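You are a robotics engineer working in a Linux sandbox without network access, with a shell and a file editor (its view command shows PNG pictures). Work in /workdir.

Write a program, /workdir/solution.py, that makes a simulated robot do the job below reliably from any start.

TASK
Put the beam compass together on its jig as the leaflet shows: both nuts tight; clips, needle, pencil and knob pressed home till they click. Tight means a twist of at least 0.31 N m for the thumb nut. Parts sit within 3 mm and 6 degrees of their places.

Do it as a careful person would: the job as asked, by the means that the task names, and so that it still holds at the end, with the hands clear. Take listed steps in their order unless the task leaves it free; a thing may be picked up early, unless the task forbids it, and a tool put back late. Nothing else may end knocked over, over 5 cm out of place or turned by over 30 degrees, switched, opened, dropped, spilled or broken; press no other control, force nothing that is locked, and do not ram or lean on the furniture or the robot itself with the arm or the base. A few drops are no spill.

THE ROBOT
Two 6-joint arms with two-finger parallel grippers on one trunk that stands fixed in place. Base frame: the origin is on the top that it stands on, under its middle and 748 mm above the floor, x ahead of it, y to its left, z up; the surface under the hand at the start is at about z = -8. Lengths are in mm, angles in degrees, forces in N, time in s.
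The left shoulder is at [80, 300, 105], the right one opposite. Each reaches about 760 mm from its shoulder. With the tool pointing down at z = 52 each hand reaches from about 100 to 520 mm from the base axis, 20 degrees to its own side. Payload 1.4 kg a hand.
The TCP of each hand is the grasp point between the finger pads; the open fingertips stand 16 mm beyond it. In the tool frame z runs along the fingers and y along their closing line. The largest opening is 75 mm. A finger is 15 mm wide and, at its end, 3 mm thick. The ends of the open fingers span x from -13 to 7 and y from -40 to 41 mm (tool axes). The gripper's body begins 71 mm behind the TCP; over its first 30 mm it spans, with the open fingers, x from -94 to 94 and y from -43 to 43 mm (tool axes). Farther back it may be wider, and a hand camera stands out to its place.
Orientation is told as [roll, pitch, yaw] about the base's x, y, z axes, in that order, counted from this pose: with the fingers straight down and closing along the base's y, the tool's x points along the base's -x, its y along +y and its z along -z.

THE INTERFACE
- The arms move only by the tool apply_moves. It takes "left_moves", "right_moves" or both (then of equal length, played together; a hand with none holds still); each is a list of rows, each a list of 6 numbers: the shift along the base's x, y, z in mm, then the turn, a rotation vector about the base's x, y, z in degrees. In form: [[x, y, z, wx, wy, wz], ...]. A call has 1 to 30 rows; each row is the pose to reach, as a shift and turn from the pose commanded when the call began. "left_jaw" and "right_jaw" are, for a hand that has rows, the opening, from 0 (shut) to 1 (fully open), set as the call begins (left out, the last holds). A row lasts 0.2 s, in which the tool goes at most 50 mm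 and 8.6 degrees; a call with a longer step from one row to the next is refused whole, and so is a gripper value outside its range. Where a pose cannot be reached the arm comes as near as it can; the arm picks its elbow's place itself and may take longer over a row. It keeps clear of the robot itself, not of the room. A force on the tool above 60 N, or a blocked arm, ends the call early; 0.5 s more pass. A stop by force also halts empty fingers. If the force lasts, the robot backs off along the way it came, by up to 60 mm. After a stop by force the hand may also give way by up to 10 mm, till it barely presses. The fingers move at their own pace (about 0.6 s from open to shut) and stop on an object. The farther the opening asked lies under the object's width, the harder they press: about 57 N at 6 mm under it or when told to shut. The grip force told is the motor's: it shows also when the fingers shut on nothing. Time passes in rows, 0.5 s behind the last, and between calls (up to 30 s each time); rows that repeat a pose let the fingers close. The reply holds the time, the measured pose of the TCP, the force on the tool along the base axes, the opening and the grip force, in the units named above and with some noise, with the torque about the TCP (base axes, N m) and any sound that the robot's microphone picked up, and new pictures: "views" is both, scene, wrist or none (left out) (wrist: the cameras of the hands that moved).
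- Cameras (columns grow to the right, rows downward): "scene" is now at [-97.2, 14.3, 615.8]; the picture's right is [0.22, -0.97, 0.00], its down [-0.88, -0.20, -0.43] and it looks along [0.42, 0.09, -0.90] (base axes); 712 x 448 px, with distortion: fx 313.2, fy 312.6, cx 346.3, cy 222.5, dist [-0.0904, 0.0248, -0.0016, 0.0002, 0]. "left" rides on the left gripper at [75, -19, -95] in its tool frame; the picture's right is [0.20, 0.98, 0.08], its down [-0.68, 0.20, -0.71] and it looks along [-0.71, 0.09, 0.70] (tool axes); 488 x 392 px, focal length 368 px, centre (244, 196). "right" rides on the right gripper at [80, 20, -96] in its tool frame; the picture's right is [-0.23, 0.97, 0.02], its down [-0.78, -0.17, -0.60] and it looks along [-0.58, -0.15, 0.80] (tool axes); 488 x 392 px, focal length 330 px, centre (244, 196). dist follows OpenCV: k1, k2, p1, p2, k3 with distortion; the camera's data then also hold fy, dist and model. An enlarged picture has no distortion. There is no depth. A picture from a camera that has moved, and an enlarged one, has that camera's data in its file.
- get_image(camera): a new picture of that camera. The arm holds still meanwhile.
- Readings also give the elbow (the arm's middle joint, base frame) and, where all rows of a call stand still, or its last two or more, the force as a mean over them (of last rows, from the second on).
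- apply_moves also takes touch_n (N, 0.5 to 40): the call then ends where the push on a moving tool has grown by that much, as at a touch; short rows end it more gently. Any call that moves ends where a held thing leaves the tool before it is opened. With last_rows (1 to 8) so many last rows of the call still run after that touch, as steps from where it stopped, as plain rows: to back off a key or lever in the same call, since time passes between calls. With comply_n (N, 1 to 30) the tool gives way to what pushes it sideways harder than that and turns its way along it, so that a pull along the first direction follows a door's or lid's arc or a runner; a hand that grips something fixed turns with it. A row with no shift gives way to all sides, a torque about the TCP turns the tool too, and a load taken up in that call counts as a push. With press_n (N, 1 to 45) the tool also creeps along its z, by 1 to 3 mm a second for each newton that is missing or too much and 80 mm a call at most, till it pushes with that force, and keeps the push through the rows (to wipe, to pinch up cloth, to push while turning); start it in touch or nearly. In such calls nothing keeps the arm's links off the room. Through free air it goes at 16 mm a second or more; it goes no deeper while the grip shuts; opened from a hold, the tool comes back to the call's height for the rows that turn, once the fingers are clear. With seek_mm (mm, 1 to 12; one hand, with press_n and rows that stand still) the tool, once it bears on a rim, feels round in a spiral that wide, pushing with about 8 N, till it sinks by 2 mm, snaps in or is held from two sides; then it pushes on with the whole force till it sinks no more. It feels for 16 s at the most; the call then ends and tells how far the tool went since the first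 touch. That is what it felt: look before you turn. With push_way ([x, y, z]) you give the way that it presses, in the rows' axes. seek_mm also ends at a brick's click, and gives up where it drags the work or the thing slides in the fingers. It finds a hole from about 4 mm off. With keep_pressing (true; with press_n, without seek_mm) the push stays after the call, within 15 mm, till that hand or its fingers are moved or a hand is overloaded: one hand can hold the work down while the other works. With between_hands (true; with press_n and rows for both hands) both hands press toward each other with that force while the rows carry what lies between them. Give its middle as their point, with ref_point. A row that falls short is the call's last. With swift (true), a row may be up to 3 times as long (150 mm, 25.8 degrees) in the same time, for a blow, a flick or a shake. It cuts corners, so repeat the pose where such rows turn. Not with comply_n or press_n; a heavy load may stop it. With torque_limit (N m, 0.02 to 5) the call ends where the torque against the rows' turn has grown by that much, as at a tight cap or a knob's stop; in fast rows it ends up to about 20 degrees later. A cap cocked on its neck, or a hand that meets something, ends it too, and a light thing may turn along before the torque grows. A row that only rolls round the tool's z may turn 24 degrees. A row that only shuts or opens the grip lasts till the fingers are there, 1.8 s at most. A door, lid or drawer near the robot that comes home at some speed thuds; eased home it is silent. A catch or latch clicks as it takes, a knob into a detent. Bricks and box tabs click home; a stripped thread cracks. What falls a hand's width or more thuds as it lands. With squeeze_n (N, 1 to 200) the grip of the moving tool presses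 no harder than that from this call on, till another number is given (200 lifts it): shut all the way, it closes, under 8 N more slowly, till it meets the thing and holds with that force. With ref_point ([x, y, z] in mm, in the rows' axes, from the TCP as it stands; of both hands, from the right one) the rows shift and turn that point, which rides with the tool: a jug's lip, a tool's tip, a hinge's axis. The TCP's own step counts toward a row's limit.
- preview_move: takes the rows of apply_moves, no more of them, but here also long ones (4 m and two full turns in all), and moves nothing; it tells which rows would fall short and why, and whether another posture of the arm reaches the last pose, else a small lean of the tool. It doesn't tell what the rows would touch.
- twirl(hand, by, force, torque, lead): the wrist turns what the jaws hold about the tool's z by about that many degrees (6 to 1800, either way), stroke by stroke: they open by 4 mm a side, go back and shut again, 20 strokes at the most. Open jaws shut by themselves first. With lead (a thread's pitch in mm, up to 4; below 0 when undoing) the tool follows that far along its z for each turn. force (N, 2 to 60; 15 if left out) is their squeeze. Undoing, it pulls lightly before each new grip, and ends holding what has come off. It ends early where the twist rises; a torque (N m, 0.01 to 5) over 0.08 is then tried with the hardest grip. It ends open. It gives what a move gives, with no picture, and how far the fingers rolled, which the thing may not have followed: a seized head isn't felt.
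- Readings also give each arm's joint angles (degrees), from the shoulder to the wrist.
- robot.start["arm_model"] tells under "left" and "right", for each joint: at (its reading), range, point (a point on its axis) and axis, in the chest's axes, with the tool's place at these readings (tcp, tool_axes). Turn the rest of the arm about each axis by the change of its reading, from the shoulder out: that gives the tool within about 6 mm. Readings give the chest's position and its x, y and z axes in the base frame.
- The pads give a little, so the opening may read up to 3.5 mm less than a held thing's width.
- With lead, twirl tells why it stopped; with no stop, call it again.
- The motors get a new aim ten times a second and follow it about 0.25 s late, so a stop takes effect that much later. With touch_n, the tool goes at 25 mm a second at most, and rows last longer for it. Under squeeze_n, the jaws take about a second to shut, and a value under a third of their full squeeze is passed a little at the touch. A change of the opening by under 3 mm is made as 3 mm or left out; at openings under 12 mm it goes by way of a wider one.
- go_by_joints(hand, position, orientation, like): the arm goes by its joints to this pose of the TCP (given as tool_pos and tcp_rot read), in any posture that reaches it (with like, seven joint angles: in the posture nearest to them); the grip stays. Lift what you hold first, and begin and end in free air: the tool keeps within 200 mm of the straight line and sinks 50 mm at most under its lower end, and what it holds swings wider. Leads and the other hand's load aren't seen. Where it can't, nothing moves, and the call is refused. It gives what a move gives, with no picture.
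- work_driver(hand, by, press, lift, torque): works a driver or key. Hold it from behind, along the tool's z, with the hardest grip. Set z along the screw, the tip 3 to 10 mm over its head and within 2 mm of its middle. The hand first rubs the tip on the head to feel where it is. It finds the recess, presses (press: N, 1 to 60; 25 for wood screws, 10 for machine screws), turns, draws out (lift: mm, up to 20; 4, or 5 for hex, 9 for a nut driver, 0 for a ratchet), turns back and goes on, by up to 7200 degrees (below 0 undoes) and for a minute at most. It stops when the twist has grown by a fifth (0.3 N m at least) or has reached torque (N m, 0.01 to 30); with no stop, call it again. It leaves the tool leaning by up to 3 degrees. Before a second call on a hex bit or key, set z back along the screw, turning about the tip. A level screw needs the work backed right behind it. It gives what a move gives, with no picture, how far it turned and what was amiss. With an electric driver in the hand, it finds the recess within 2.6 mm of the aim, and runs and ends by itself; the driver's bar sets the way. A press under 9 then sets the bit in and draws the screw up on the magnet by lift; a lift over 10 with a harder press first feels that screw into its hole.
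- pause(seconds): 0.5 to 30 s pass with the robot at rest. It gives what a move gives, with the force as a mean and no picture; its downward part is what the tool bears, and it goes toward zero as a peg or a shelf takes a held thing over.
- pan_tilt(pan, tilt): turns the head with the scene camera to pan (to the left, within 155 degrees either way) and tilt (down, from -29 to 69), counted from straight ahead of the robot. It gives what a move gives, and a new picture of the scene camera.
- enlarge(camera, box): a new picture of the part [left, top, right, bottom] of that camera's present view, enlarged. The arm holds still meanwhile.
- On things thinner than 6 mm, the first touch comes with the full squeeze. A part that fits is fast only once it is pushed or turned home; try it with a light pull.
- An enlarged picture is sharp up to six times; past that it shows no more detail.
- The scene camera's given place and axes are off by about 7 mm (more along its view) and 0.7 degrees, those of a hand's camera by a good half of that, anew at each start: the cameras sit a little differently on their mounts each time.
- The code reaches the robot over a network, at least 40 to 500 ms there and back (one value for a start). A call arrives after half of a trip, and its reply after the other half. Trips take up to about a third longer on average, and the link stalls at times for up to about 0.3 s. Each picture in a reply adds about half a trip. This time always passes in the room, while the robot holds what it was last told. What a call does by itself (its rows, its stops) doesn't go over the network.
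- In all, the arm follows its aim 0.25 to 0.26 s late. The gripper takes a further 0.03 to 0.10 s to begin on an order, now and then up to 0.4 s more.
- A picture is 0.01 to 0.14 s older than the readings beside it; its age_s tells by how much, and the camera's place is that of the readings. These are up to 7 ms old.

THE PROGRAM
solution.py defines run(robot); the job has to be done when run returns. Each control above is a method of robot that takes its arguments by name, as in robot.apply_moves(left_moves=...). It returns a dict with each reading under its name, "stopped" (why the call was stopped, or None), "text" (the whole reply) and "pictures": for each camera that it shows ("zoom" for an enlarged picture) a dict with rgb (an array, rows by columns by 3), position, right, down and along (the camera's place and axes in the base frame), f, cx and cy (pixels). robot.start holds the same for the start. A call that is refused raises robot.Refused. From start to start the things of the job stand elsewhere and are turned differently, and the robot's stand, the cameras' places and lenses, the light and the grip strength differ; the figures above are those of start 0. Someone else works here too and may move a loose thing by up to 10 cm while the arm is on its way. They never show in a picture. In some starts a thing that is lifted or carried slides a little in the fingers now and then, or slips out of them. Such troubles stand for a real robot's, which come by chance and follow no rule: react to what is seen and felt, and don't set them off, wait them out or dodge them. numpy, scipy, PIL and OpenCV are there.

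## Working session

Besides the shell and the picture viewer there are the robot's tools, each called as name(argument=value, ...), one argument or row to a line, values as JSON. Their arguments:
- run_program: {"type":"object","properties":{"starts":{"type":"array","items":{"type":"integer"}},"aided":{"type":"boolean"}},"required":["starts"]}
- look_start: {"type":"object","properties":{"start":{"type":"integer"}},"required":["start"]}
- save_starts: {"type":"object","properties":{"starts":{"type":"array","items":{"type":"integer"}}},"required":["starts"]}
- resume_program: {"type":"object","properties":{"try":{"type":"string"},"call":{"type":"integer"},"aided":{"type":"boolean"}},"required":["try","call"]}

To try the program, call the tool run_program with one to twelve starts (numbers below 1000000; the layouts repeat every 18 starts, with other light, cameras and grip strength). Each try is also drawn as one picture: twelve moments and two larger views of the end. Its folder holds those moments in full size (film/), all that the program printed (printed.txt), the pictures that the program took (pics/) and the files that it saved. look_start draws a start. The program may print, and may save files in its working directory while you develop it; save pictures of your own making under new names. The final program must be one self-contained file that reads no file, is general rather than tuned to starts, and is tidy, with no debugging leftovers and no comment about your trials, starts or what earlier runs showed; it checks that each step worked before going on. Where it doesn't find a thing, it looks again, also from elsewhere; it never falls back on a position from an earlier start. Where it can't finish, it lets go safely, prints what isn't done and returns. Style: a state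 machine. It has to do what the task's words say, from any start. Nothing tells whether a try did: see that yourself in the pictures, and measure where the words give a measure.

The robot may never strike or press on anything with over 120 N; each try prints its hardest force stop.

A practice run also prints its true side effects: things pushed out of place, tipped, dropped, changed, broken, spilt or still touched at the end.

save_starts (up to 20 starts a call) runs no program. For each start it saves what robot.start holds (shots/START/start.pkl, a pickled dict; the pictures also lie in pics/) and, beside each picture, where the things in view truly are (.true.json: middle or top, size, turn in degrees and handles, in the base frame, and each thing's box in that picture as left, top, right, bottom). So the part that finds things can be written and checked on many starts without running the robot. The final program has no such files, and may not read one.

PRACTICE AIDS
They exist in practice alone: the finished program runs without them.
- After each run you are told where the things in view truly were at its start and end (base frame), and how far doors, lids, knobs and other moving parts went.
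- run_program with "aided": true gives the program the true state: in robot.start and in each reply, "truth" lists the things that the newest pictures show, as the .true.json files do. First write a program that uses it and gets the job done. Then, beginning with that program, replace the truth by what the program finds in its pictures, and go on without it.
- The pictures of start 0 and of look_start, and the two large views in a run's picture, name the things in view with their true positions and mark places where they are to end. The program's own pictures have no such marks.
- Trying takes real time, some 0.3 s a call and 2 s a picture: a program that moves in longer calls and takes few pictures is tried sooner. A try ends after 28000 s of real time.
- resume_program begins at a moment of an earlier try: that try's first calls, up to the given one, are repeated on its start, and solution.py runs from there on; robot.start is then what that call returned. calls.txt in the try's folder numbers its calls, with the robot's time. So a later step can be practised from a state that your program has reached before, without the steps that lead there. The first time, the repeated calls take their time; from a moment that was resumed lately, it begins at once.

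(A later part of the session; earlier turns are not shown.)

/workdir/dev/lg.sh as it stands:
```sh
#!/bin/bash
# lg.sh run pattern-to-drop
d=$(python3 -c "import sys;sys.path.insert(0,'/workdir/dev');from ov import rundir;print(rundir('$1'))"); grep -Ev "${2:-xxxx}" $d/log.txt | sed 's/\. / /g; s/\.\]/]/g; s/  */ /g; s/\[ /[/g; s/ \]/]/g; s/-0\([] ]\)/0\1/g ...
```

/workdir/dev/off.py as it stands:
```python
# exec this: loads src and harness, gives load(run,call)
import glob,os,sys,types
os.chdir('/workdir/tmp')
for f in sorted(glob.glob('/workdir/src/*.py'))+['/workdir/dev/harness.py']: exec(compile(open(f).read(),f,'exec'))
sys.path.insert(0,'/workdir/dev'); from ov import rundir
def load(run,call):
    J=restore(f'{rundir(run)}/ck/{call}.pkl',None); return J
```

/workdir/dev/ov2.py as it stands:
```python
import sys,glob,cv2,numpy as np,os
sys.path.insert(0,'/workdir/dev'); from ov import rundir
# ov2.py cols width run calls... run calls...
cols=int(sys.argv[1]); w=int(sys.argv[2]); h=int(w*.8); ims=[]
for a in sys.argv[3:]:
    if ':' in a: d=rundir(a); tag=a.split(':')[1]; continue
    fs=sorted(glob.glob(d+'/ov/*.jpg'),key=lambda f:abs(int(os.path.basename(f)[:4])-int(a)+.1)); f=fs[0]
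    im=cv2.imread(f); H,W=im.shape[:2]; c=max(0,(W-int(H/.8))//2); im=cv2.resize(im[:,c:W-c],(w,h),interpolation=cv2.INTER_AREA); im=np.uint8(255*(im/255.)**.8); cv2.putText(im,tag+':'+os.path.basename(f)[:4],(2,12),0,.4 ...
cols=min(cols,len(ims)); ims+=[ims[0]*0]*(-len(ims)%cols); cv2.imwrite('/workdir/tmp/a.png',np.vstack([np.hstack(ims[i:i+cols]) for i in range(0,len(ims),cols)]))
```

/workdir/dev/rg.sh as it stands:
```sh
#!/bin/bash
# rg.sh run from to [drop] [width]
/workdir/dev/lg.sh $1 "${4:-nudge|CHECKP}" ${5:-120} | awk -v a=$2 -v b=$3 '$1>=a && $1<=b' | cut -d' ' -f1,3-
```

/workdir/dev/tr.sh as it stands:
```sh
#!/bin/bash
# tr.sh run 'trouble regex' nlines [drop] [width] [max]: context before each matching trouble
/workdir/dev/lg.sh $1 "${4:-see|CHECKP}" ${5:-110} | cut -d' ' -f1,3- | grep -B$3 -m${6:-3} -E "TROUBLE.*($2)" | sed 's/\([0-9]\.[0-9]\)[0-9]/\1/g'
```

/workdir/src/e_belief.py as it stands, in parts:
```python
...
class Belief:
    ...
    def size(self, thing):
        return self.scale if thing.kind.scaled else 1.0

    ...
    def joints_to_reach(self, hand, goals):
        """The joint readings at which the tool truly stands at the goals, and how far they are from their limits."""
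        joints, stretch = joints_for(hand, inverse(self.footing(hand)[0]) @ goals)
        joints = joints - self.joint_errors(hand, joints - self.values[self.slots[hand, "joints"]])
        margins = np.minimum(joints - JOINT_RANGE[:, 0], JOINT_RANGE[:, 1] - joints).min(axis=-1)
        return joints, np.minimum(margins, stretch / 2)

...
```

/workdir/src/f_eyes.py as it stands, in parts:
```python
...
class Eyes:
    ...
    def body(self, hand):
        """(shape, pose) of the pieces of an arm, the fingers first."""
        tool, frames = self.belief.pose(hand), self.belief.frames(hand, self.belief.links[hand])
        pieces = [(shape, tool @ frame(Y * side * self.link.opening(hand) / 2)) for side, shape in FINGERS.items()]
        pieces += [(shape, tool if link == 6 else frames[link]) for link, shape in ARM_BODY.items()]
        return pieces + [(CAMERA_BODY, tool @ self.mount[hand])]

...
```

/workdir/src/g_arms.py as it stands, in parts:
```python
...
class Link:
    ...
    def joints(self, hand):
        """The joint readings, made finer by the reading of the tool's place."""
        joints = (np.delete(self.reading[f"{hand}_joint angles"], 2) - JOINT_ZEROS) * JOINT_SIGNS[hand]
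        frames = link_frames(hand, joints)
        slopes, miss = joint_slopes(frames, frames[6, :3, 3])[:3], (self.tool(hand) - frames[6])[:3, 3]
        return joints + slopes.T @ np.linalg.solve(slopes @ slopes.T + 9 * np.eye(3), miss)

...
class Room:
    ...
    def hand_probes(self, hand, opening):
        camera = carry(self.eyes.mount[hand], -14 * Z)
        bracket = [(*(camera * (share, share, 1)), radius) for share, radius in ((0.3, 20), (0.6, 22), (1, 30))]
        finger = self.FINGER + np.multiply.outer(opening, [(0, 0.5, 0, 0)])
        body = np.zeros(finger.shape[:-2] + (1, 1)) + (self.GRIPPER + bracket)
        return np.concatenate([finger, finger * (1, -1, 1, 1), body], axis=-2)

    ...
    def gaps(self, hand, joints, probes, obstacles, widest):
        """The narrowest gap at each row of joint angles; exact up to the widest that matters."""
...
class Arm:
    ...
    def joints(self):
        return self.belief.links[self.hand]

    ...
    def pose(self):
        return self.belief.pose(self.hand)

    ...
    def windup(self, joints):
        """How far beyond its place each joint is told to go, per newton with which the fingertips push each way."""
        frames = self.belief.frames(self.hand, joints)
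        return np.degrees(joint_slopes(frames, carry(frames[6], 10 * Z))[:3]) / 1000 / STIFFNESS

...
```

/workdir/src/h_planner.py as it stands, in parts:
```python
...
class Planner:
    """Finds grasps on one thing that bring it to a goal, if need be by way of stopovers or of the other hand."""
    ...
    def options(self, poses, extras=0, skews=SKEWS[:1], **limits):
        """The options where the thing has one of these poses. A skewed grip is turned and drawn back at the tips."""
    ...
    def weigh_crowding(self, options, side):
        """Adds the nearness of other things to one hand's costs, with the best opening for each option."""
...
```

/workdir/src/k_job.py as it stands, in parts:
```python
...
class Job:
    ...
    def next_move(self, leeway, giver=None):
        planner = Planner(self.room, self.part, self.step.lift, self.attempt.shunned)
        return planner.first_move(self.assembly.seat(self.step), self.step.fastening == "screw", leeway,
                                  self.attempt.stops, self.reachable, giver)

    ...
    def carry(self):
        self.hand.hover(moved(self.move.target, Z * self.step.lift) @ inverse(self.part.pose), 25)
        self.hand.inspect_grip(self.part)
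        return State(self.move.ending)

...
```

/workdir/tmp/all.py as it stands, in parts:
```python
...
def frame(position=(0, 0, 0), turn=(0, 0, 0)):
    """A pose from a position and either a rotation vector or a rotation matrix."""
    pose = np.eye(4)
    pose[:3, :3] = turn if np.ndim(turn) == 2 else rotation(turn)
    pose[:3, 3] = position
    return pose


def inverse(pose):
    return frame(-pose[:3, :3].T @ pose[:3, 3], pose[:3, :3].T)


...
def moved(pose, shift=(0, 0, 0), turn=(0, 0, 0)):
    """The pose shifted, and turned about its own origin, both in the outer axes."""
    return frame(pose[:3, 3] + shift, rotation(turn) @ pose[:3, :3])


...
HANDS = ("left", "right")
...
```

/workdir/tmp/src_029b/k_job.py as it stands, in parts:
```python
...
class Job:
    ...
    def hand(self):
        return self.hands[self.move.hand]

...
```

View /workdir/tmp/a.png

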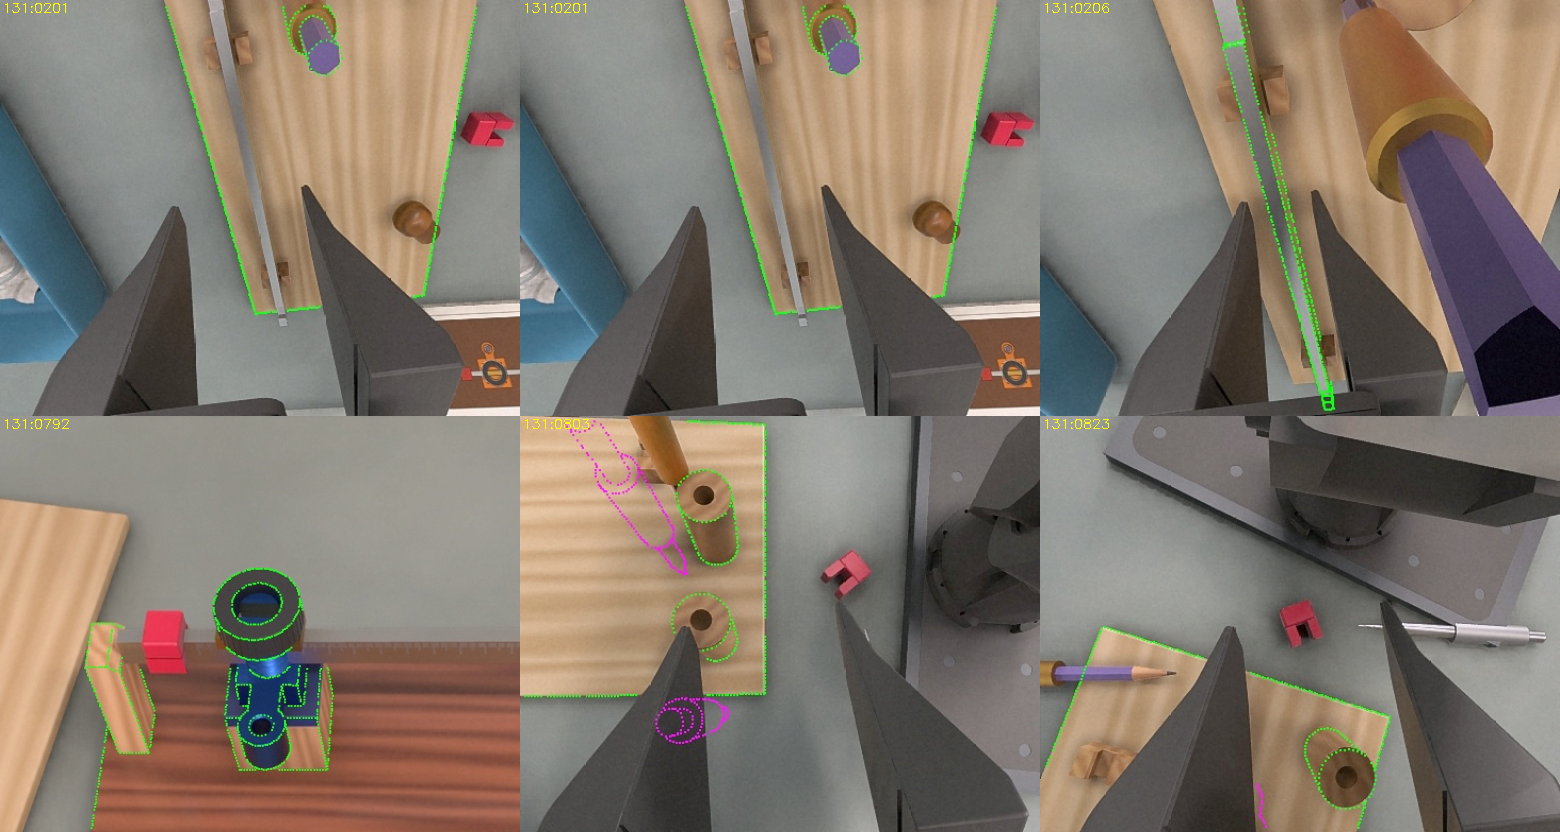

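```bash
cd /workdir && dev/rg.sh 038:131 789 804 'xxx' 150; sed -n '790,804p' runs/038_start131/calls.txt | cut -c1-160; cat > exp/t1.py <<'E'
exec(open('/workdir/dev/off.py').read())
J=load('038:131',793); B=J.belief; t=J.part; J.reachable=lambda *a:True
for n in('needle','pencil','clip 2'): print(n,B.pose(J.things[n])[:3,2:].T.round(2).ravel())
for lw in(2,15):
  m=J.next_move(lw)
  if not m: continue
  T=B.pose(t)@m.tool; print(m.hand,m.cost,m.opening,T.round(2))
  for nm,P in(('grip',T),('standoff',T@frame(-Z*m.standoff)),('hover',moved(T@frame(-Z*m.standoff),45*Z))):
    q=B.joints_to_reach(m.hand,P)[0]
    print(nm,q.round(),[(o.name,float(J.room.gaps(m.hand,q,J.room.hand_probes(m.hand,50 if nm=='hover' else m.opening),[(o.kind.shape,B.pose(o),B.size(o))],30)[0].round(1))) for o in (J.things['needle'],J.things['pencil'],J.things['beam board'])])
J=load('038:131',804); m=J.move; print(m.hand,m.cost,J.hand.arm.joints,J.hand.arm.pose.round(2))
E
python3 exp/t1.py
```

```text
789 see scene jig True [0.87 e0.89 b0.89 c0.95 sh0.22 su1] d 0.1mm 0.1deg
789 see scene beam True [0.66 e0.77 b0.82 c0.63 sh0.31 su0] [0.67 e0.78 b0.82 c0.65 sh0.30 su0] d 0.1mm 0.0deg
789 see scene clip 1 True [0.73 e0.77 b0.79 c0.92 sh0.61 su4] d 0.2mm 0.7deg
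789 VERIFY clip 1 [0 0 -0.3 -0.1 -0.1 -0.8]
789 CHECKPOINT choose_step clip 2 cpu 92
792 see scene jig True [0.84 e0.86 b0.86 c0.95 sh0.23 su1] d 0.1mm 0.0deg
792 see scene needle head True [0.68 e0.74 b0.82 c0.83 sh0.49 su1] d 0.3mm 0.3deg
792 see scene nut 1 True [0.81 e0.84 b0.87 c0.93 sh0.90 su0] d 0.2mm 0.7deg
793 see scene jig True [0.79 e0.85 b0.87 c0.86 sh0.23 su3] d 0.1mm 0.0deg
793 see scene pencil head True [0.76 e0.79 b0.82 c0.90 sh0.51 su0] d 0.2mm 0.5deg
793 see scene nut 2 True [0.79 e0.83 b0.88 c0.87 sh0.89 su0] d 0.2mm 0.6deg
793 CHECKPOINT choose_step clip 2 cpu 93
794 see scene jig True [0.85 e0.87 b0.89 c0.94 sh0.63 su0] d 0.0mm 0.0deg
795 see scene clip 2 True [0.73 e0.76 b0.80 c0.91 sh1.00 su0] d 0.2mm 0.1deg
796 preview right hand would fall short: row 8 (row 8: the arm would meet the robot's body; short by 6.0 mm and 0.0 degrees; no clear posture re
797 preview right hand would fall short: row 8 (row 8: the arm would meet the robot's body; short by 6.0 mm and 0.0 degrees; no clear posture re
803 see right beam board True [0.11 e0.15 b0.15 c0.79 sh0.48 su7] [0.72 e0.84 b0.84 c1.00 sh0.49 su40] d 18.2mm 4.8deg
803 see right pencil False [0.10 e0.15 b0.20 c0.54 sh0.92 su12] [0.22 e0.33 b0.36 c0.80 sh0.47 su27] d 0.0mm 0.0deg
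803 see right needle False [0.13 e0.15 b0.16 c0.73 sh0.98 su1] [0.21 e0.26 b0.26 c1.00 sh1.00 su18] d 0.0mm 0.0deg
804 exam right clip 2 0.52 [136 -287 -5] up [-1 0 0]
804 TROUBLE approach the clip 2 is not where it was
804 CHECKPOINT recover clip 2 cpu 96
790 1149.9 s apply_moves
791 1156.5 s apply_moves
792 1156.6 s enlarge
793 1156.9 s enlarge
794 1157.2 s enlarge
795 1157.3 s enlarge
796 1159.4 s preview_move
797 1159.7 s preview_move
798 1159.8 s preview_move
799 1159.9 s preview_move
800 1160.7 s go_by_joints
801 1166.0 s apply_moves
802 1171.2 s apply_moves
803 1171.3 s enlarge
804 1171.8 s enlarge
needle [   0.06   -0.04    1.    189.98 -212.89   -9.68]
pencil [   0.03   -0.02    1.    216.3  -278.21   -2.86]
clip 2 [   0.42    0.91   -0.01  162.6  -268.73   -8.51]
right 26.66510756546115 28.36 [[  -0.33   -0.94    0.04  167.77]
 [  -0.71    0.22   -0.67 -247.86]
 [   0.62   -0.25   -0.75    2.24]
 [   0.      0.      0.      1.  ]]
grip [ 58.  19.  44. -25. -20.   7.] [('needle', -6.5), ('pencil', -1.0), ('beam board', -7.2)]
standoff [ 59.  18.  41. -20. -19.   6.] [('needle', -5.3), ('pencil', 11.4), ('beam board', -1.5)]
hover [ 59.  11.  37. -10. -19.   6.] [('needle', -5.7), ('pencil', 29.0), ('beam board', 7.6)]
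right 27.771858353437388 [ 64.38  11.99  37.96  -6.75 -17.92  36.  ] [[   0.28   -0.96    0.05  173.8 ]
 [  -0.67   -0.23   -0.71 -236.31]
 [   0.69    0.16   -0.71   66.2 ]
 [   0.      0.      0.      1.  ]]
```

```bash
cd /workdir && cat exp/pl.py; ls runs | tr '\n' ' ' | fold -w 4000 | sed 's/_start/:/g'; du -sh runs
```

```text
# offline planning over the surveyed layouts
exec(open('/workdir/dev/off.py').read())
def make(l):
    J=Job(types.SimpleNamespace(start=pickle.load(open(f'/workdir/shots/{l}/start.pkl','rb')))); B=J.belief; sc,out,hi=pickle.load(open(f'/workdir/tmp/sv/{l}.pkl','rb')); B.values[0]=sc
    J.things['head board'].kind=Kind(Shape([slab(hi[0],(-hi[1],hi[1]),(1,8),'pine')]),[])
    for n,p in out.items():
        if 'board' in n: p[2,3]=out['jig'][2,3]
        B.put(J.things[n],p,spread(1,1))
    for n in out:
        t=J.things[n]
        if t.kind.grips and t.kind not in(NEEDLE,PENCIL):
            c=J.eyes.corners(t); m=c.mean(0); m[2]=out['jig'][2,3]+4
            on=any(J.things[b].kind.shape.clearance(carry(inverse(out[b]),m[None])/sc)[0]<0 for b in('head board','beam board'))
            z=out['jig'][2,3]+8*sc*on
            if t.kind is BEAM and on and l not in(10,17): z+=9.3*sc
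            B.put(t,moved(out[n],Z*(z-c[:,2].min())),spread(1,1))
    if not J.things['needle'].located: B.put(J.things['needle'],out['beam board']@frame(np.array((3.2,-117.1,12))*sc),spread(1,1))
    if not J.things['beam'].located: B.put(J.things['beam'],frame((162,-87,out['jig'][2,3]),Z*-84),spread(1,1))
    rng=np.random.default_rng(l+int(os.environ.get('SEED',0)))
    for h in HANDS: B.read_joints(h,PARKED[h]); s=B.slots[h,'joints']; B.values[s]=rng.normal(size=6)*[1.5,1.5,2,2.5,2,3]*('SEED' in os.environ)
    return J
if len(sys.argv)>1:
  for l in map(int,sys.argv[1:]):
    J=make(l); B=J.belief; o=[]; t0=time.process_time()
    for s in STEPS:
        t=J.things[s.part]; w=''
        for k in range(5):
            if os.environ.get('ONLY') and s.part.split()[0] not in os.environ['ONLY']: break
            P=lambda lw:Planner(J.room,t,s.lift).first_move(J.assembly.seat(s),s.fastening=='screw',lw,k,lambda *a:True)
            m=P(2) or (w:=w+'!') and P(6)
            if m is None: w+='NONE'; break
            f=lambda p:f"{angle_between(p[:3,2],-Z)*(1 if p[2,0]<0.02 else -1):.0f}"
            w+=(f"{m.cost:.0f}" if k==0 else '>')+m.hand[0].upper()+(f"{f(B.pose(t)@m.tool)}/{f(m.target@m.tool)}" if m.cost>8 or k else '')
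            B.put(t,m.place,spread(1,1))
            if m.ending=='insert': break
        J.assembly.expect(s)
        if w: o.append(s.part[0]+w)
    print(l,*o,f'{time.process_time()-t0:.0f}s',flush=True)
002:0 003:0 005:0 006:0 006:18 006:24 006:6 007:6 008:0 008:14 008:5 009:0 009:14 010:108 010:109 010:110 010:111 010:112 010:113 010:114 010:115 010:116 011:117 011:118 011:119 011:120 011:121 011:122 011:124 011:125 012:0 012:2 013:0 014:2 015:2 016:2 017:2 018:2 019:2 020:2 021:2 022:2 023:2 024:2 025:2 026:2 027:2 028:2 029:0 029:12 029:3 029:9 030:0 030:1 030:10 030:11 030:2 030:3 030:4 030:5 030:6 030:7 030:8 030:9 031:6 032:6 033:4 034:5 035:11 035:12 035:13 035:14 035:15 035:16 035:17 035:9 036:13 037:13 038:126 038:127 038:128 038:129 038:130 038:131 038:132 038:133 038:134 038:135 12G	runs
```

```bash
cd /workdir && D='see|nudge|photo|miss|CHECKP|push|dip| wind|torque grew|File|^$|exam scene| aim'; dev/lg.sh 038:133 "$D" 230 | sed -n '/VERIFY knob/,$p' | cut -d' ' -f1,3- | head -24; dev/lg.sh 038:134 'see|nudge|photo|miss|CHECKP|push|dip| wind|torque grew|File|^$| aim' 130 | sed -n '/PLAN knob/,$p' | cut -d' ' -f1,3- | head -40 | grep -v 'knob 0\.[0-4]'
```

```text
(no output)
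```

```bash
cd /workdir && D='see|nudge|photo|miss|CHECKP|dip| wind|torque grew|File|^$|exam scene| aim'; dev/lg.sh 038:133 "$D" 230 | cut -d' ' -f1,3- | grep -B12 -A12 -m1 "TROUBLE press"; echo; dev/lg.sh 038:134 'nudge|photo|miss|CHECKP|push|dip| wind|torque grew|File|^$| aim' 130 | grep knob | cut -d' ' -f1,3- | grep -v 'knob 0\.[0-4]' | tail -n +3 | head -30
```

```text
1190 INSERT pencil [0.7 -1.7 41 -3.1 -0.2 0]
1194 PLACE pencil [0.2 -0.2 3.9 0.2 -0.3 0]
1196 VERIFY pencil [-0.1 -0.3 1.2 -0.1 0.2 0]
1216 PLAN pencil left insert cost 17.2 open 26 lean 30/0 cpu 0.7
1228 push l [3 -4 -13] F [-2 3 11] [0.1 0.2 0] d [-0.7 0 -1.4 0.3 -0.1 0] False
1229 push r [0 0 -6] F [0 0 2] [0.1 -0.2 0] d [-1.4 -0.6 -1.8 -0.2 0.4 -0.1] False
1230 push l [4 -4 -14] F [-2 3 14] [0.1 0.2 -0.1] d [0.3 0.1 -0.6 0.1 0 0] False
1231 push r [0 0 -9] F [2 2 9] [0.1 0 0] d [-0.8 -0.5 -1 -0.1 0.3 -0.1] False
1232 push l [5 -4 -16] F [-5 5 14] [0.1 0.1 -0.1] d [0.4 -0.1 -0.3 0.1 0 0] False
1233 push r [0 0 -12] F [2 0 12] [0.1 -0.1 0] d [-1.5 -0.6 -2.7 -0.2 0.7 -0.1] False
1234 push l [6 -4 -17] F [-5 3 16] [0 0.2 -0.1] d [0.3 -0.1 0 0 0 0] False
1235 CALL apply_moves {'swift': False} right hand out of reach, approached as far as the arm can: row 1 (row 1: the arm would meet the robot's body; short by 7.0 mm and 1.0 degrees)
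1236 TROUBLE press the right arm did not get there: out of reach
1279 PLAN pencil right insert cost 4.9 open 31 lean 31/30 cpu 0.8
1281 VERIFY pencil [-0.1 0.2 1.6 0.4 0 0]
1299 PLAN pencil left insert cost 16.8 open 26 lean 30/0 cpu 0.6
1300 TROUBLE press the right arm has no free way
1358 PLAN pencil right insert cost 6.1 open 31 lean 30/30 cpu 0.9
1361 VERIFY pencil [0 0 1.7 0.4 0 0]
1371 PLAN pencil left insert cost 17.0 open 26 lean 30/0 cpu 0.6
1372 TROUBLE press the right arm has no free way
1440 PLAN pencil right insert cost 5.5 open 31 lean 31/30 cpu 0.8
1442 VERIFY pencil [-0.1 0.1 1.6 0.4 0 0]
1458 PLAN pencil left insert cost 17.4 open 26 lean 30/0 cpu 0.6
1459 TROUBLE press the right arm has no free way

1169 see scene knob True [0.87 e0.91 b0.92 c0.97 sh0.20 su11] d 5.8mm 0.9deg
1178 exam left knob 0 [424 -65 -2] up [-0.2 1 0.2]
1178 TROUBLE approach the knob is not where it was
1192 exam scene knob 0 [281 -128 2] up [0 0.9 0.4]
1194 exam scene knob 0 [276 -126 16] up [0.1 0.9 -0.5]
1202 exam scene knob 0.57 [277 -125 11] up [0 0.8 0.6]
1203 exam scene knob 0 [225 161 9] up [0 0.9 0.4]
1205 exam scene knob 0 [486 -288 18] up [0 1 -0.2]
1213 exam left knob 0 [632 -235 14] up [0 1 0.1]
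1224 exam left knob 0.93 [218 -454 11] up [-0.3 1 0]
1224 see left knob True [0.99 e0.99 b0.99 c1.00 sh0.42 su0] d 0.0mm 0.0deg
1233 exam right knob -0.07 [269 -453 11] up [-0.3 1 0]
1233 TROUBLE approach the knob is not where it was
1249 exam scene knob 0 [485 -294 13] up [0.1 1 -0.2]
1250 exam scene knob 0 [253 -255 10] up [-0.1 0.4 0.9]
1251 exam scene knob 0 [315 -342 11] up [0 1 0.1]
1258 exam scene knob 0.53 [275 -125 18] up [0 0.9 -0.5]
1259 exam scene knob 0.65 [290 -120 14] up [0 1 -0.3]
1261 exam scene knob 0.6 [276 -126 15] up [0 0.9 -0.5]
1276 exam scene knob 0.52 [237 160 19] up [0 1 -0.1]
1278 exam scene knob -0.03 [398 531 7] up [0 1 0.3]
1280 see scene knob True [0.72 e0.72 b0.72 c1.00 sh0.27 su0] d 0.1mm 0.1deg
1289 TROUBLE approach the knob is not where it was
1307 exam scene knob 0 [253 -255 8] up [0.1 0.2 1]
1314 exam scene knob 0.57 [276 166 25] up [0.1 1 -0.2]
1331 exam scene knob -0.01 [399 531 8] up [0 1 0.1]
1332 exam scene knob 0 [227 162 3] up [0.1 0.9 0.5]
1333 exam scene knob 0 [230 163 -2] up [0.1 0.9 0.5]
1337 exam scene knob 0 [728 758 14] up [0 1 0.1]
1341 exam right knob 0.51 [236 -244 2] up [0.1 1 0.2]
```

```bash
cd /workdir && python3 dev/ov2.py 4 400 038:134 1169 1177 1178 1224 038:133 1214 1222 1226 1279; cat > exp/t1.py <<'E'
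exec(open('/workdir/dev/off.py').read())
J=load('038:133',1216); B=J.belief
print(B.pose(J.jig).round(2))
for h in HANDS: print(h,J.hands[h].arm.joints.round(),(inverse(B.pose(J.jig))@J.hands[h].arm.pose).round(2)[:3].T.ravel())
J=load('038:133',1236); B=J.belief
for h in HANDS: print(h,J.hands[h].arm.joints.round(),(inverse(B.pose(J.jig))@J.hands[h].arm.pose).round(2)[:3].T.ravel())
E
python3 exp/t1.py
```

```text
[[   0.22    0.97   -0.    337.52]
 [  -0.97    0.22    0.   -122.15]
 [   0.      0.      1.     -7.22]
 [   0.      0.      0.      1.  ]]
left [-53.  31. -15. -43. -11. -21.] [ -0.86   0.01  -0.5   -0.     1.     0.01   0.5    0.01  -0.86 -23.38   0.51  93.12]
right [-15. -15. -20. -12.   0.   0.] [ -0.31  -0.64  -0.7   -0.88   0.47  -0.04   0.35   0.61  -0.71 236.32 -79.14 351.11]
left [-53.  31. -15. -43. -11. -21.] [ -0.87   0.01  -0.5   -0.     1.     0.02   0.5    0.02  -0.87 -23.23   0.64  90.71]
right [  8. -35.  56. -72.  29.  22.] [  0.3   -0.53  -0.79  -0.87  -0.49  -0.    -0.39   0.69  -0.61  75.69 -35.23 103.12]
```

View /workdir/tmp/a.png

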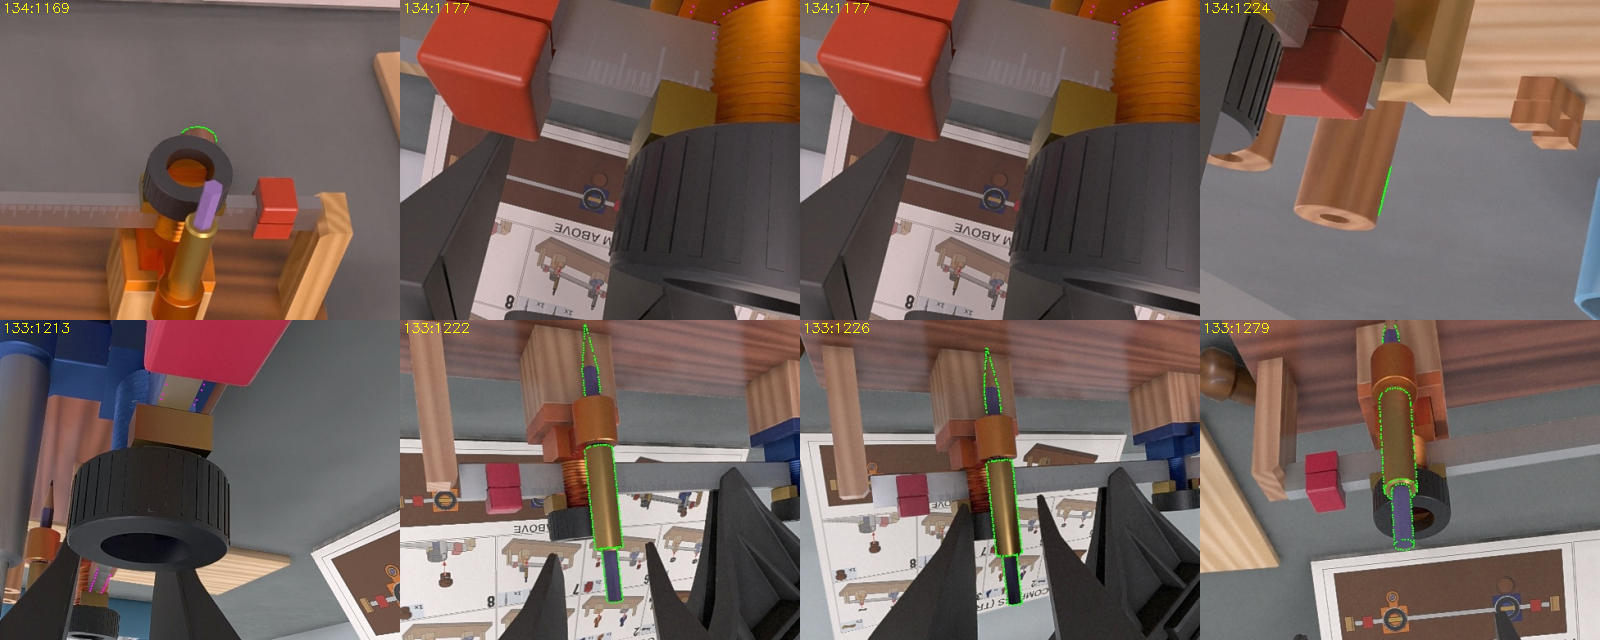

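```bash
cd /workdir && cat > exp/t1.py <<'E'
exec(open('/workdir/dev/off.py').read())
J=load('038:133',1216); B=J.belief
P=Planner(J.room,J.part,0,[]); P.pose=moved(P.pose,-Z*6); nb=[(s,p,1) for s,p in J.eyes.body('left')]
O=P.options(P.pose@P.twins,spares=(20,13)); P.weigh_crowding(O,1); c=O.costs[1]; idx=np.argsort(c.ravel())[:90:4]
for i in idx:
    v,g=np.unravel_index(i,c.shape); T=O.tools[v,g]; q=B.joints_to_reach('right',T)[0]; L=inverse(B.pose(J.jig))@T
    print(round(c[v,g],1),q.round(),L[:3,2].round(2),L[:3,0].round(1),J.room.gaps('right',q,J.room.hand_probes('right',30),nb,40)[0].round(), (np.array([0,0,-30])@J.hands['right'].arm.windup(q)).round())
E
python3 exp/t1.py | sed 's/\. / /g; s/  */ /g'; for r in runs/038_*; do echo -n "${r: -3} "; grep -B8 -h 'VERIFY \(clip\|needle \[\|pencil \[\|knob\)' $r/log.txt | grep PLAN | awk '{printf "%s:%s/%s ", $4,$(NF-6),$(NF-2)}'; echo; done
```

```text
2.5 [ 23 -18 38 -53 -3 -10.] [-0 0.5 -0.87] [ 0 -0.9 -0.5] -1.0 [ 0 6 7 17 2 -0.]
3.6 [ 24 -25 45 -60 -5 -10.] [-0 0.61 -0.79] [ 0 -0.8 -0.6] -1.0 [ 0 6 8 23 2 -0.]
4.5 [ 26 -16 36 -50 -12 -26.] [ 0.13 0.48 -0.87] [-0.2 -0.8 -0.5] -4.0 [ 0 6 7 16 4 0.]
4.6 [ 29 -22 43 -57 -16 -27.] [ 0.15 0.59 -0.79] [-0.2 -0.8 -0.6] -4.0 [ 0 6 8 21 6 0.]
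6.2 [ 18 -32 53 -68 9 6.] [-0.19 0.68 -0.71] [ 0.2 -0.7 -0.7] 5.0 [ 0 6 9 29 -2 -0.]
8.2 [ 11 -29 50 -65 24 22.] [-0.36 0.61 -0.71] [ 0.4 -0.6 -0.7] 9.0 [ 0 6 8 26 -7 -0.]
8.6 [ 17 -39 60 -76 11 5.] [-0.21 0.77 -0.61] [ 0.2 -0.6 -0.8] 10.0 [ 0 6 9 34 -3 -0.]
8.8 [ 37 -21 44 -56 -33 -46.] [ 0.35 0.61 -0.71] [-0.4 -0.6 -0.7] -13.0 [ 0 5 8 18 13 0.]
9.8 [ 56 -19 62 -65 -48 114.] [ 0.39 0.69 -0.61] [0.3 0.5 0.8] 18.0 [ 0 5 6 14 30 -0.]
10.8 [ 29 -44 67 -85 -12 -10.] [-0 0.87 -0.5 ] [-0 -0.5 -0.9] 9.0 [ 0 6 10 38 4 -0.]
11.2 [ 39 -37 63 -81 -33 -26.] [ 0.22 0.84 -0.5 ] [-0.1 -0.5 -0.9] -2.0 [ 0 5 9 31 11 -0.]
12.3 [ 52 -9 43 -41 -35 96.] [ 0.43 0.43 -0.79] [0.6 0.6 0.6] -7.0 [ 0 5 6 4 28 -0.]
12.7 [ 4 -39 64 -82 35 21.] [-0.44 0.75 -0.5 ] [ 0.2 -0.4 -0.9] 30.0 [ 0 5 9 33 -10 -0.]
13.1 [ 30 -50 74 -94 -14 -8.] [-0 0.92 -0.38] [-0 -0.4 -0.9] 20.0 [ 0 6 10 41 4 -0.]
13.8 [ 43 -41 70 -92 -39 -23.] [ 0.24 0.89 -0.38] [-0.1 -0.4 -0.9] 6.0 [ 0 5 9 33 11 -0.]
15.9 [ 0 -43 71 -93 40 18.] [-0.46 0.8 -0.38] [ 0.2 -0.3 -0.9] 20.0 [ 0 5 9 35 -9 -0.]
18.1 [ 50 -27 61 -79 -57 -45.] [ 0.46 0.8 -0.38] [-0.2 -0.3 -0.9] -8.0 [ 0 5 8 21 20 0.]
22.3 [ 54 -27 68 -93 -64 -39.] [ 0.48 0.84 -0.26] [-0.1 -0.2 -1 ] 2.0 [ 0 5 7 21 20 0.]
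inf [ 17 -0 20 -20 -5 -111.] [ 0.12 -0.03 -0.99] [-1 0.3 -0.1] -41.0 [ 0 6 6 1 -4 0.]
inf [ -2 -3 31 -30 25 -92.] [-0.37 0.1 -0.92] [-0.9 0.2 0.4] -1.0 [ 0 5 6 0 -22 0.]
inf [ 43 37 -6 26 -38 -160.] [ 0.89 -0.24 -0.38] [-0.4 0.1 -0.9] -65.0 [ 0 5 2 -33 11 0.]
inf [ 33 15 6 -0 -27 -133.] [ 0.59 -0.16 -0.79] [-0.8 0.2 -0.6] -61.0 [ 0 6 4 -14 11 0.]
inf [ 45 75 -8 66 -30 150.] [ 0.77 -0.2 0.61] [ 0.6 -0.2 -0.8] -82.0 [ 0 5 -1 -35 -16 0.]
126 
127 clip:0.9/2/0 clip:0.8/2/0 clip:3.5/21/0 clip:1.4/28/0 
128 clip:2.8/30/0 clip:2.6/29/0 needle:3.6/30/0 pencil:2.7/30/0 knob:2.1/22/0 
129 
130 clip:1.8/28/0 clip:1.8/24/0 needle:3.5/30/0 pencil:5.3/38/0 knob:2.5/30/0 
131 clip:1.8/24/0 
132 clip:2.9/28/0 clip:1.7/30/0 needle:6.1/30/0 pencil:2.7/33/0 knob:4.9/45/0 
133 clip:1.4/21/0 clip:1.6/0/0 clip:2.5/22/0 needle:2.7/30/0 pencil:4.9/31/30 pencil:6.1/30/30 pencil:5.5/31/30 pencil:4.4/30/30 pencil:4.3/30/30 
134 clip:2.3/22/0 clip:2.0/22/0 needle:2.8/30/0 pencil:5.4/30/0 
135 clip:0.9/6/8 
```

```bash
cd /workdir && cat > exp/t1.py <<'E'
exec(open('/workdir/dev/off.py').read())
J=load('038:133',1216); B=J.belief
P=Planner(J.room,J.things['beam'],0,[]); P.pose=moved(P.pose,-Z*6)
O=P.options(P.pose@P.twins,spares=(20,13)); c0=O.costs[0].copy(); P.weigh_crowding(O,0); c=O.costs[0]; idx=np.argsort(c.ravel())[:44:2]
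for i in idx:
    v,g=np.unravel_index(i,c.shape); T=O.tools[v,g]; q=B.joints_to_reach('left',T)[0]; L=inverse(B.pose(J.jig))@T
    print(round(c0[v,g],1),round(c[v,g],1),q.round(),L[:3,2].round(2),'tip',carry(L,16*Z)[0].round(),'corner',carry(L,(-94,0,-71)).round())
E
python3 exp/t1.py | sed 's/\. / /g; s/  */ /g'; sed -n '18,100p' src/f_eyes.py
```

```text
0.9 0.9 [-55 44 -38 -27 -7 -20.] [ 0.38 0.02 -0.92] tip 2.0 corner [ 55 -1 188.]
1.2 1.2 [-54 39 -29 -30 -8 -21.] [ 0.38 0.02 -0.92] tip -15.0 corner [ 39 -1 188.]
2.0 2.0 [-54 35 -21 -42 -10 -20.] [ 0.5 0.02 -0.87] tip 2.0 corner [ 40 -1 195.]
2.3 2.3 [-53 31 -14 -44 -11 -21.] [ 0.5 0.02 -0.87] tip -15.0 corner [ 23 -1 195.]
2.5 2.5 [-54 44 -39 -18 -5 -22.] [ 0.26 0.02 -0.97] tip -32.0 corner [ 36 -1 180.]
2.5 2.5 [-55 39 -28 -39 -10 -19.] [ 0.5 0.02 -0.87] tip 19.0 corner [ 57 -1 195.]
3.7 3.7 [-56 50 -48 -22 -7 -20.] [ 0.38 0.02 -0.92] tip 19.0 corner [ 72 -1 188.]
20.2 20.3 [ -77 51 14 -154 61 -89.] [0.5 0.87 0.01] tip 33.0 corner [ 71 -122 73.]
18.6 20.3 [ -76 48 21 -158 52 -89.] [0.61 0.79 0.01] tip 33.0 corner [ 55 -126 73.]
19.6 20.4 [ -73 44 31 -164 64 91.] [0.38 0.92 0.02] tip 33.0 corner [-87 -44 74.]
20.4 21.5 [ -77 43 33 -166 61 -89.] [0.5 0.87 0.01] tip -33.0 corner [ 5 -122 73.]
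22.4 22.4 [ -77 46 27 -161 69 -89.] [0.38 0.92 0.02] tip -33.0 corner [ 21 -116 73.]
22.4 22.4 [ -77 54 7 -150 69 -89.] [0.38 0.92 0.02] tip 33.0 corner [ 87 -115 73.]
22.6 23.0 [ -75 47 25 -160 73 91.] [0.26 0.97 0.02] tip 33.0 corner [-80 -59 74.]
inf inf [-47 92 -76 76 2 90.] [-0.87 -0.5 -0.01] tip -75.0 corner [-47 126 77.]
inf inf [-43 92 -76 76 -9 90.] [-0.71 -0.71 -0.01] tip -75.0 corner [-80 129 77.]
inf inf [-39 92 -76 76 -20 90.] [-0.5 -0.87 -0.01] tip -75.0 corner [-113 123 77.]
inf inf [-35 93 -76 75 -31 90.] [-0.26 -0.97 -0.02] tip -75.0 corner [-144 108 77.]
inf inf [-76 93 -76 73 85 88.] [-0.13 0.99 0.02] tip -75.0 corner [ 29 -72 74.]
inf inf [-74 93 -76 74 73 90.] [-0.38 0.92 0.02] tip -75.0 corner [ 45 -44 74.]
inf inf [-70 92 -76 75 61 90.] [-0.61 0.79 0.01] tip -75.0 corner [ 53 -12 75.]
inf inf [-67 92 -76 75 50 90.] [-0.79 0.61 0.01] tip -75.0 corner [52 22 76.]
    for limit in (0.1, 0.05, 0.04):
        _, saturation, brightness = hue_saturation_brightness(pixels / white)
        grey = pixels[(saturation < limit) & (brightness > 65) & (brightness < 235)]
        if len(grey) > 200:
            white = np.median(grey / grey.mean(axis=1, keepdims=True), axis=0)
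    return white


def cells_near(point):
    return sorted(CELLS, key=lambda cell: length((cell - point)[:2]))


def distinct(guesses, kind, angle, most):
    """The best of (score, pose) that lie apart or differ by more than an angle."""
    kept = []
    for score, pose in sorted(guesses, key=lambda each: -each[0]):
        if all(length(carry(pose - other, kind.shape.middle)) > 20
               or length(step_between(nearest_twin(kind, pose, other, 1), other)[3:]) > angle for _, other in kept):
            kept.append((score, pose))
        if len(kept) == most:
            break
    return kept


def best_span(values):
    """The run of values with the greatest sum."""
    sums = np.r_[0, np.cumsum(values)]
    end = max(np.argmax(sums - np.minimum.accumulate(sums)), 1)
    return slice(np.argmin(sums[:end]), end)


class Eyes:
    """Takes pictures, finds things in them and tells the belief."""

    def __init__(self, link, belief):
        self.link, self.belief = link, belief
        self.lens = dict(link.reading["pictures"])
        self.white = {camera: white_of(data["rgb"]) for camera, data in self.lens.items()}
        self.mount = {hand: inverse(link.tool(hand)) @ camera_pose(self.lens[hand]) for hand in HANDS}
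        self.mount["scene"] = camera_pose(self.lens["scene"])

    def turn_head(self, point):
        offset = point - self.mount["scene"][:3, 3]
        pan, tilt = np.degrees([math.atan2(offset[1], offset[0]), math.atan2(-offset[2], length(offset[:2]))])
        self.lens["scene"] = self.link.call("pan_tilt", pan=float(pan), tilt=float(min(tilt, 66)))["pictures"]["scene"]
        self.mount["scene"] = camera_pose(self.lens["scene"])

    def balance(self, camera):
        self.white[camera] = white_of(self.link.call("get_image", camera=camera)["pictures"][camera]["rgb"])

    def pixels(self, camera, points):
        """Where points lie in a camera's plain picture, and its pixels per mm there."""
        lens = self.lens[camera]
        seen = carry(inverse(self.belief.camera(camera, self.mount[camera])[0]), np.atleast_2d(points))
        depth = np.maximum(seen[:, 2:], 30)
        flat = seen[:, :2] / depth
        (k1, k2), square = lens.get("dist", (0, 0))[:2], np.minimum(np.sum(flat ** 2, axis=1, keepdims=True), 2)
        return flat * (1 + k1 * square + k2 * square ** 2) * lens["f"] + (lens["cx"], lens["cy"]), lens["f"] / depth

    def snap(self, camera, points, border):
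        """An enlarged picture of the points, with a border of so many mm."""
        size = np.array(self.lens[camera]["rgb"].shape[1::-1])
        pixels, per_mm = self.pixels(camera, points)
        if camera == "scene" and np.any(np.abs(pixels - size / 2) + border * per_mm > size / 2):
            self.turn_head(np.atleast_2d(points).mean(axis=0))
            pixels, per_mm = self.pixels(camera, points)
        low, high = np.clip([(pixels - border * per_mm).min(axis=0), (pixels + border * per_mm).max(axis=0)], 0, size)
        half = size / 2 * np.clip(((high - low) / size).max(), 1 / 6, 1)
        middle = np.clip((low + high) / 2, half, size - half)
        reply = self.link.call("enlarge", camera=camera, box=[round(v) for v in np.r_[middle - half, middle + half]])
        return Picture(camera, reply["pictures"]["zoom"], self.white[camera], self.mount[camera])

    def viewer(self, picture):
        return self.belief.camera(picture.camera, picture.mount)

    def body(self, hand):
        """(shape, pose) of the pieces of an arm, the fingers first."""
        tool, frames = self.belief.pose(hand), self.belief.frames(hand, self.belief.links[hand])
        pieces = [(shape, tool @ frame(Y * side * self.link.opening(hand) / 2)) for side, shape in FINGERS.items()]
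        pieces += [(shape, tool if link == 6 else frames[link]) for link, shape in ARM_BODY.items()]
        return pieces + [(CAMERA_BODY, tool @ self.mount[hand])]

    def screens(self, picture, thing, pose):
```

```bash
cd /workdir && dev/lg.sh 038:132 'nudge|photo|miss|CHECKP|dip| wind|torque grew|File|^$| aim|see .* jig' 140 | cut -d' ' -f1,3- | awk '/heard/{n++} n>=5' | head -32; dev/lg.sh 038:132 | grep FINAL | cut -d' ' -f3- | tr '\n' ';'; echo; grep -c "STOOD" runs/038_*/log.txt | tr '\n' ' '
```

```text
1536 CALL apply_moves {'swift': False} heard: snap
1536 push l [0 0 -12] F [1 -1 11] [-0.2 0 0.1] d [0 0.5 -1.8 0.3 0.2 0] True
1537 push l [0 0 0] F [0 1 1] [0.2 0 0] d [-0.1 -1.1 2.3 -0.7 0 0] True
1538 push r [0 0 0] F [0 0 4] [0 -0.1 0] d [0.2 0.4 1.9 0.3 -0.2 0] True
1542 PLAN knob left insert cost 4.9 open 45 lean 45/0 cpu 0.8
1543 see left needle None [0.37 e0.54 b0.62 c0.29 sh0.21 su8] [0.22 e0.36 b0.42 c0.17 sh0.39 su5] d 0.0mm 0.0deg
1543 see left knob True [0.74 e0.86 b0.86 c1.00 sh1.00 su41] d 2.9mm 6.9deg
1544 see scene needle False [0.38 e0.44 b0.45 c0.82 sh0.33 su8] [0.50 e0.56 b0.57 c0.85 sh0.43 su8] d 0.0mm 0.0deg
1544 see scene knob True [0.74 e0.83 b0.83 c0.98 sh0.92 su29] d 2.1mm 3.2deg
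1544 VERIFY knob [-2 -2.3 -3.2 7.7 -0.1 0]
1547 see scene needle head False [0.41 e0.52 b0.68 c0.61 sh0.36 su11] [0.50 e0.66 b0.81 c0.64 sh0.36 su20] d 0.0mm 0.0deg
1547 see scene nut 1 True [0.75 e0.83 b0.90 c0.79 sh0.65 su2] d 3.9mm 6.0deg
1548 see scene pencil head True [0.80 e0.83 b0.83 c0.97 sh0.36 su7] d 1.3mm 1.1deg
1548 see scene nut 2 True [0.55 e0.69 b0.86 c0.42 sh0.82 su3] [0.56 e0.68 b0.86 c0.42 sh0.90 su2] d 1.4mm 8.0deg
1550 see left needle head None d 0.0mm 0.0deg
1551 see left pencil head True [0.76 e0.77 b0.77 c1.00 sh0.36 su4] d 0.3mm 0.6deg
1552 see left needle head None d 0.0mm 0.0deg
1552 see left pencil head True [0.76 e0.76 b0.76 c1.00 sh0.36 su1] d 0.1mm 0.2deg
1552 see left beam True [0.54 e0.66 b0.70 c0.68 sh0.47 su13] [0.59 e0.69 b0.73 c0.70 sh0.46 su6] d 1.1mm 0.4deg
1553 see left needle head None d 0.0mm 0.0deg
1553 see left pad 1 None d 0.0mm 0.0deg
1554 see left pencil head True [0.79 e0.80 b0.80 c1.00 sh0.26 su1] d 0.1mm 0.2deg
1554 see left pad 2 True [0.66 e0.76 b0.76 c0.94 sh0.17 su26] [0.76 e0.80 b0.81 c0.93 sh0.17 su6] d 4.8mm 1.6deg
1555 see left needle head None d 0.0mm 0.0deg
1555 see left nut 1 True [0.74 e0.83 b0.85 c0.96 sh0.44 su24] d 2.3mm 6.7deg
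1556 see left pencil head True [0.80 e0.80 b0.80 c1.00 sh0.25 su1] d 0.0mm 0.1deg
1556 see left nut 2 True [0.67 e0.78 b0.84 c0.82 sh0.65 su19] d 1.0mm 8.0deg
1557 see left beam None d 0.0mm 0.0deg
1557 see left clip 1 None d 0.0mm 0.0deg
1558 see left beam True [0.61 e0.68 b0.69 c0.75 sh0.07 su2] [0.51 e0.59 b0.61 c0.71 sh0.09 su5] d 0.2mm 0.1deg
1558 see left clip 2 True [0.53 e0.61 b0.61 c0.99 sh0.71 su28] [0.76 e0.82 b0.82 c1.00 sh0.73 su22] d 1.8mm 6.3deg
1559 see left needle head None d 0.0mm 0.0deg
FINAL needle head [-0.7 0.3 2 7 0.9 0.6];FINAL pencil head [0.1 0.6 2.4 8.2 0 -0.2];FINAL beam [0.1 12.4 -1.7 6.1 0.8 0.6];FINAL pad 1 [-0.7 7.6 -0.9 0 0.7 -1.4];FINAL pad 2 [0.5 3.3 -1.2 -0.1 -0.5 -2.3];FINAL nut 1 [-1.3 1.4 -1 6.5 0 0];FINAL nut 2 [0 1.7 0.1 8 -0.2 0];FINAL clip 1 [-0.4 -6.3 0.2 2 1.7 -0.6];FINAL clip 2 [0.3 -8 5.1 7.5 -0.8 -0.7];FINAL needle [3.2 5.8 1.6 6.7 -2.4 0];FINAL pencil [-0.7 1.4 -0.8 3.6 0.2 0];FINAL knob [0.6 1.6 -1.4 7.7 0.4 0];
runs/038_start126/log.txt:0 runs/038_start127/log.txt:0 runs/038_start128/log.txt:0 runs/038_start129/log.txt:0 runs/038_start130/log.txt:0 runs/038_start131/log.txt:0 runs/038_start132/log.txt:0 runs/038_start133/log.txt:0 runs/038_start134/log.txt:0 runs/038_start135/log.txt:0 
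```

```bash
cd /workdir && dev/tr.sh 038:132 'does not enter' 14 'see|CHECKP|nudge' 110 1;  dev/lg.sh 038:132 'see|nudge|photo|miss|CHECKP|push|exam|dip| wind|torque grew|preview| aim' 130 | grep "pad 2" | cut -d' ' -f1,3- | tail -n +2
```

```text
338 miss [-0.1 0.3 -0.2 0.7 -0.3 -0.0] F [2.5 -2.2 1.1]
340 miss [-0.2 0.2 -0.3 0.7 -0.3 -0.2] F [3.8 -5.6 1.8]
342 miss [-0.1 0.1 -0.3 0.6 -0.3 -0.2] F [0.5 -2.2 -0.5]
342 aim 4 0.7
343 dip 11.8 6.8 [-3.6 4.2 -0.3]
345 dip 7.3 0.1 [-4.4 4.9 -0.5]
347 dip -4.5 -1.1 [1.6 -3.7 0.5]
349 miss [-0.1 -0.4 -6.4 1.3 -0.9 -0.3] F [1.6 -3.7 0.5]
351 miss [0.4 -0.1 2.7 0.4 -0.1 0.5] F [0.3 -1.5 -0.3]
353 miss [-0.1 0.1 -1.1 1.0 -0.4 0.4] F [-0.6 0.2 -0.9]
353 aim 3 0.6
354 dip 11.0 5.8 [-2.2 0.7 2.2]
356 dip 7.3 0.1 [-3 4.3 0.1]
358 dip -4.5 -5.9 [2.1 -3.7 1.9]
358 TROUBLE insert the pad 2 does not enter
287 PLAN pad 2 left insert cost 4.3 open 54 lean 17/15 cpu 0.1
299 PLAN pad 2 left insert cost 0.7 open 0 lean 16/14 cpu 0.0
358 TROUBLE insert the pad 2 does not enter
362 PLAN pad 2 left insert cost 7.9 open 0 lean 13/14 cpu 0.0
415 TROUBLE insert the pad 2 does not enter
436 PLAN pad 2 left insert cost 10.7 open 54 lean 32/30 cpu 0.8
438 PLAN pad 2 left insert cost 11.5 open 54 lean 32/30 cpu 0.1
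450 PLAN pad 2 left insert cost 5.5 open 0 lean 31/31 cpu 0.0
465 INSERT pad 2 [0.2 0 13.5 -0.7 1.6 -0.6]
469 PLACE pad 2 [0.1 -1.7 2.5 0 0 0.5]
471 VERIFY pad 2 [0.1 -1.6 0.9 -2 0.1 0.4]
1576 FINAL pad 2 [0.5 3.3 -1.2 -0.1 -0.5 -2.3]
```

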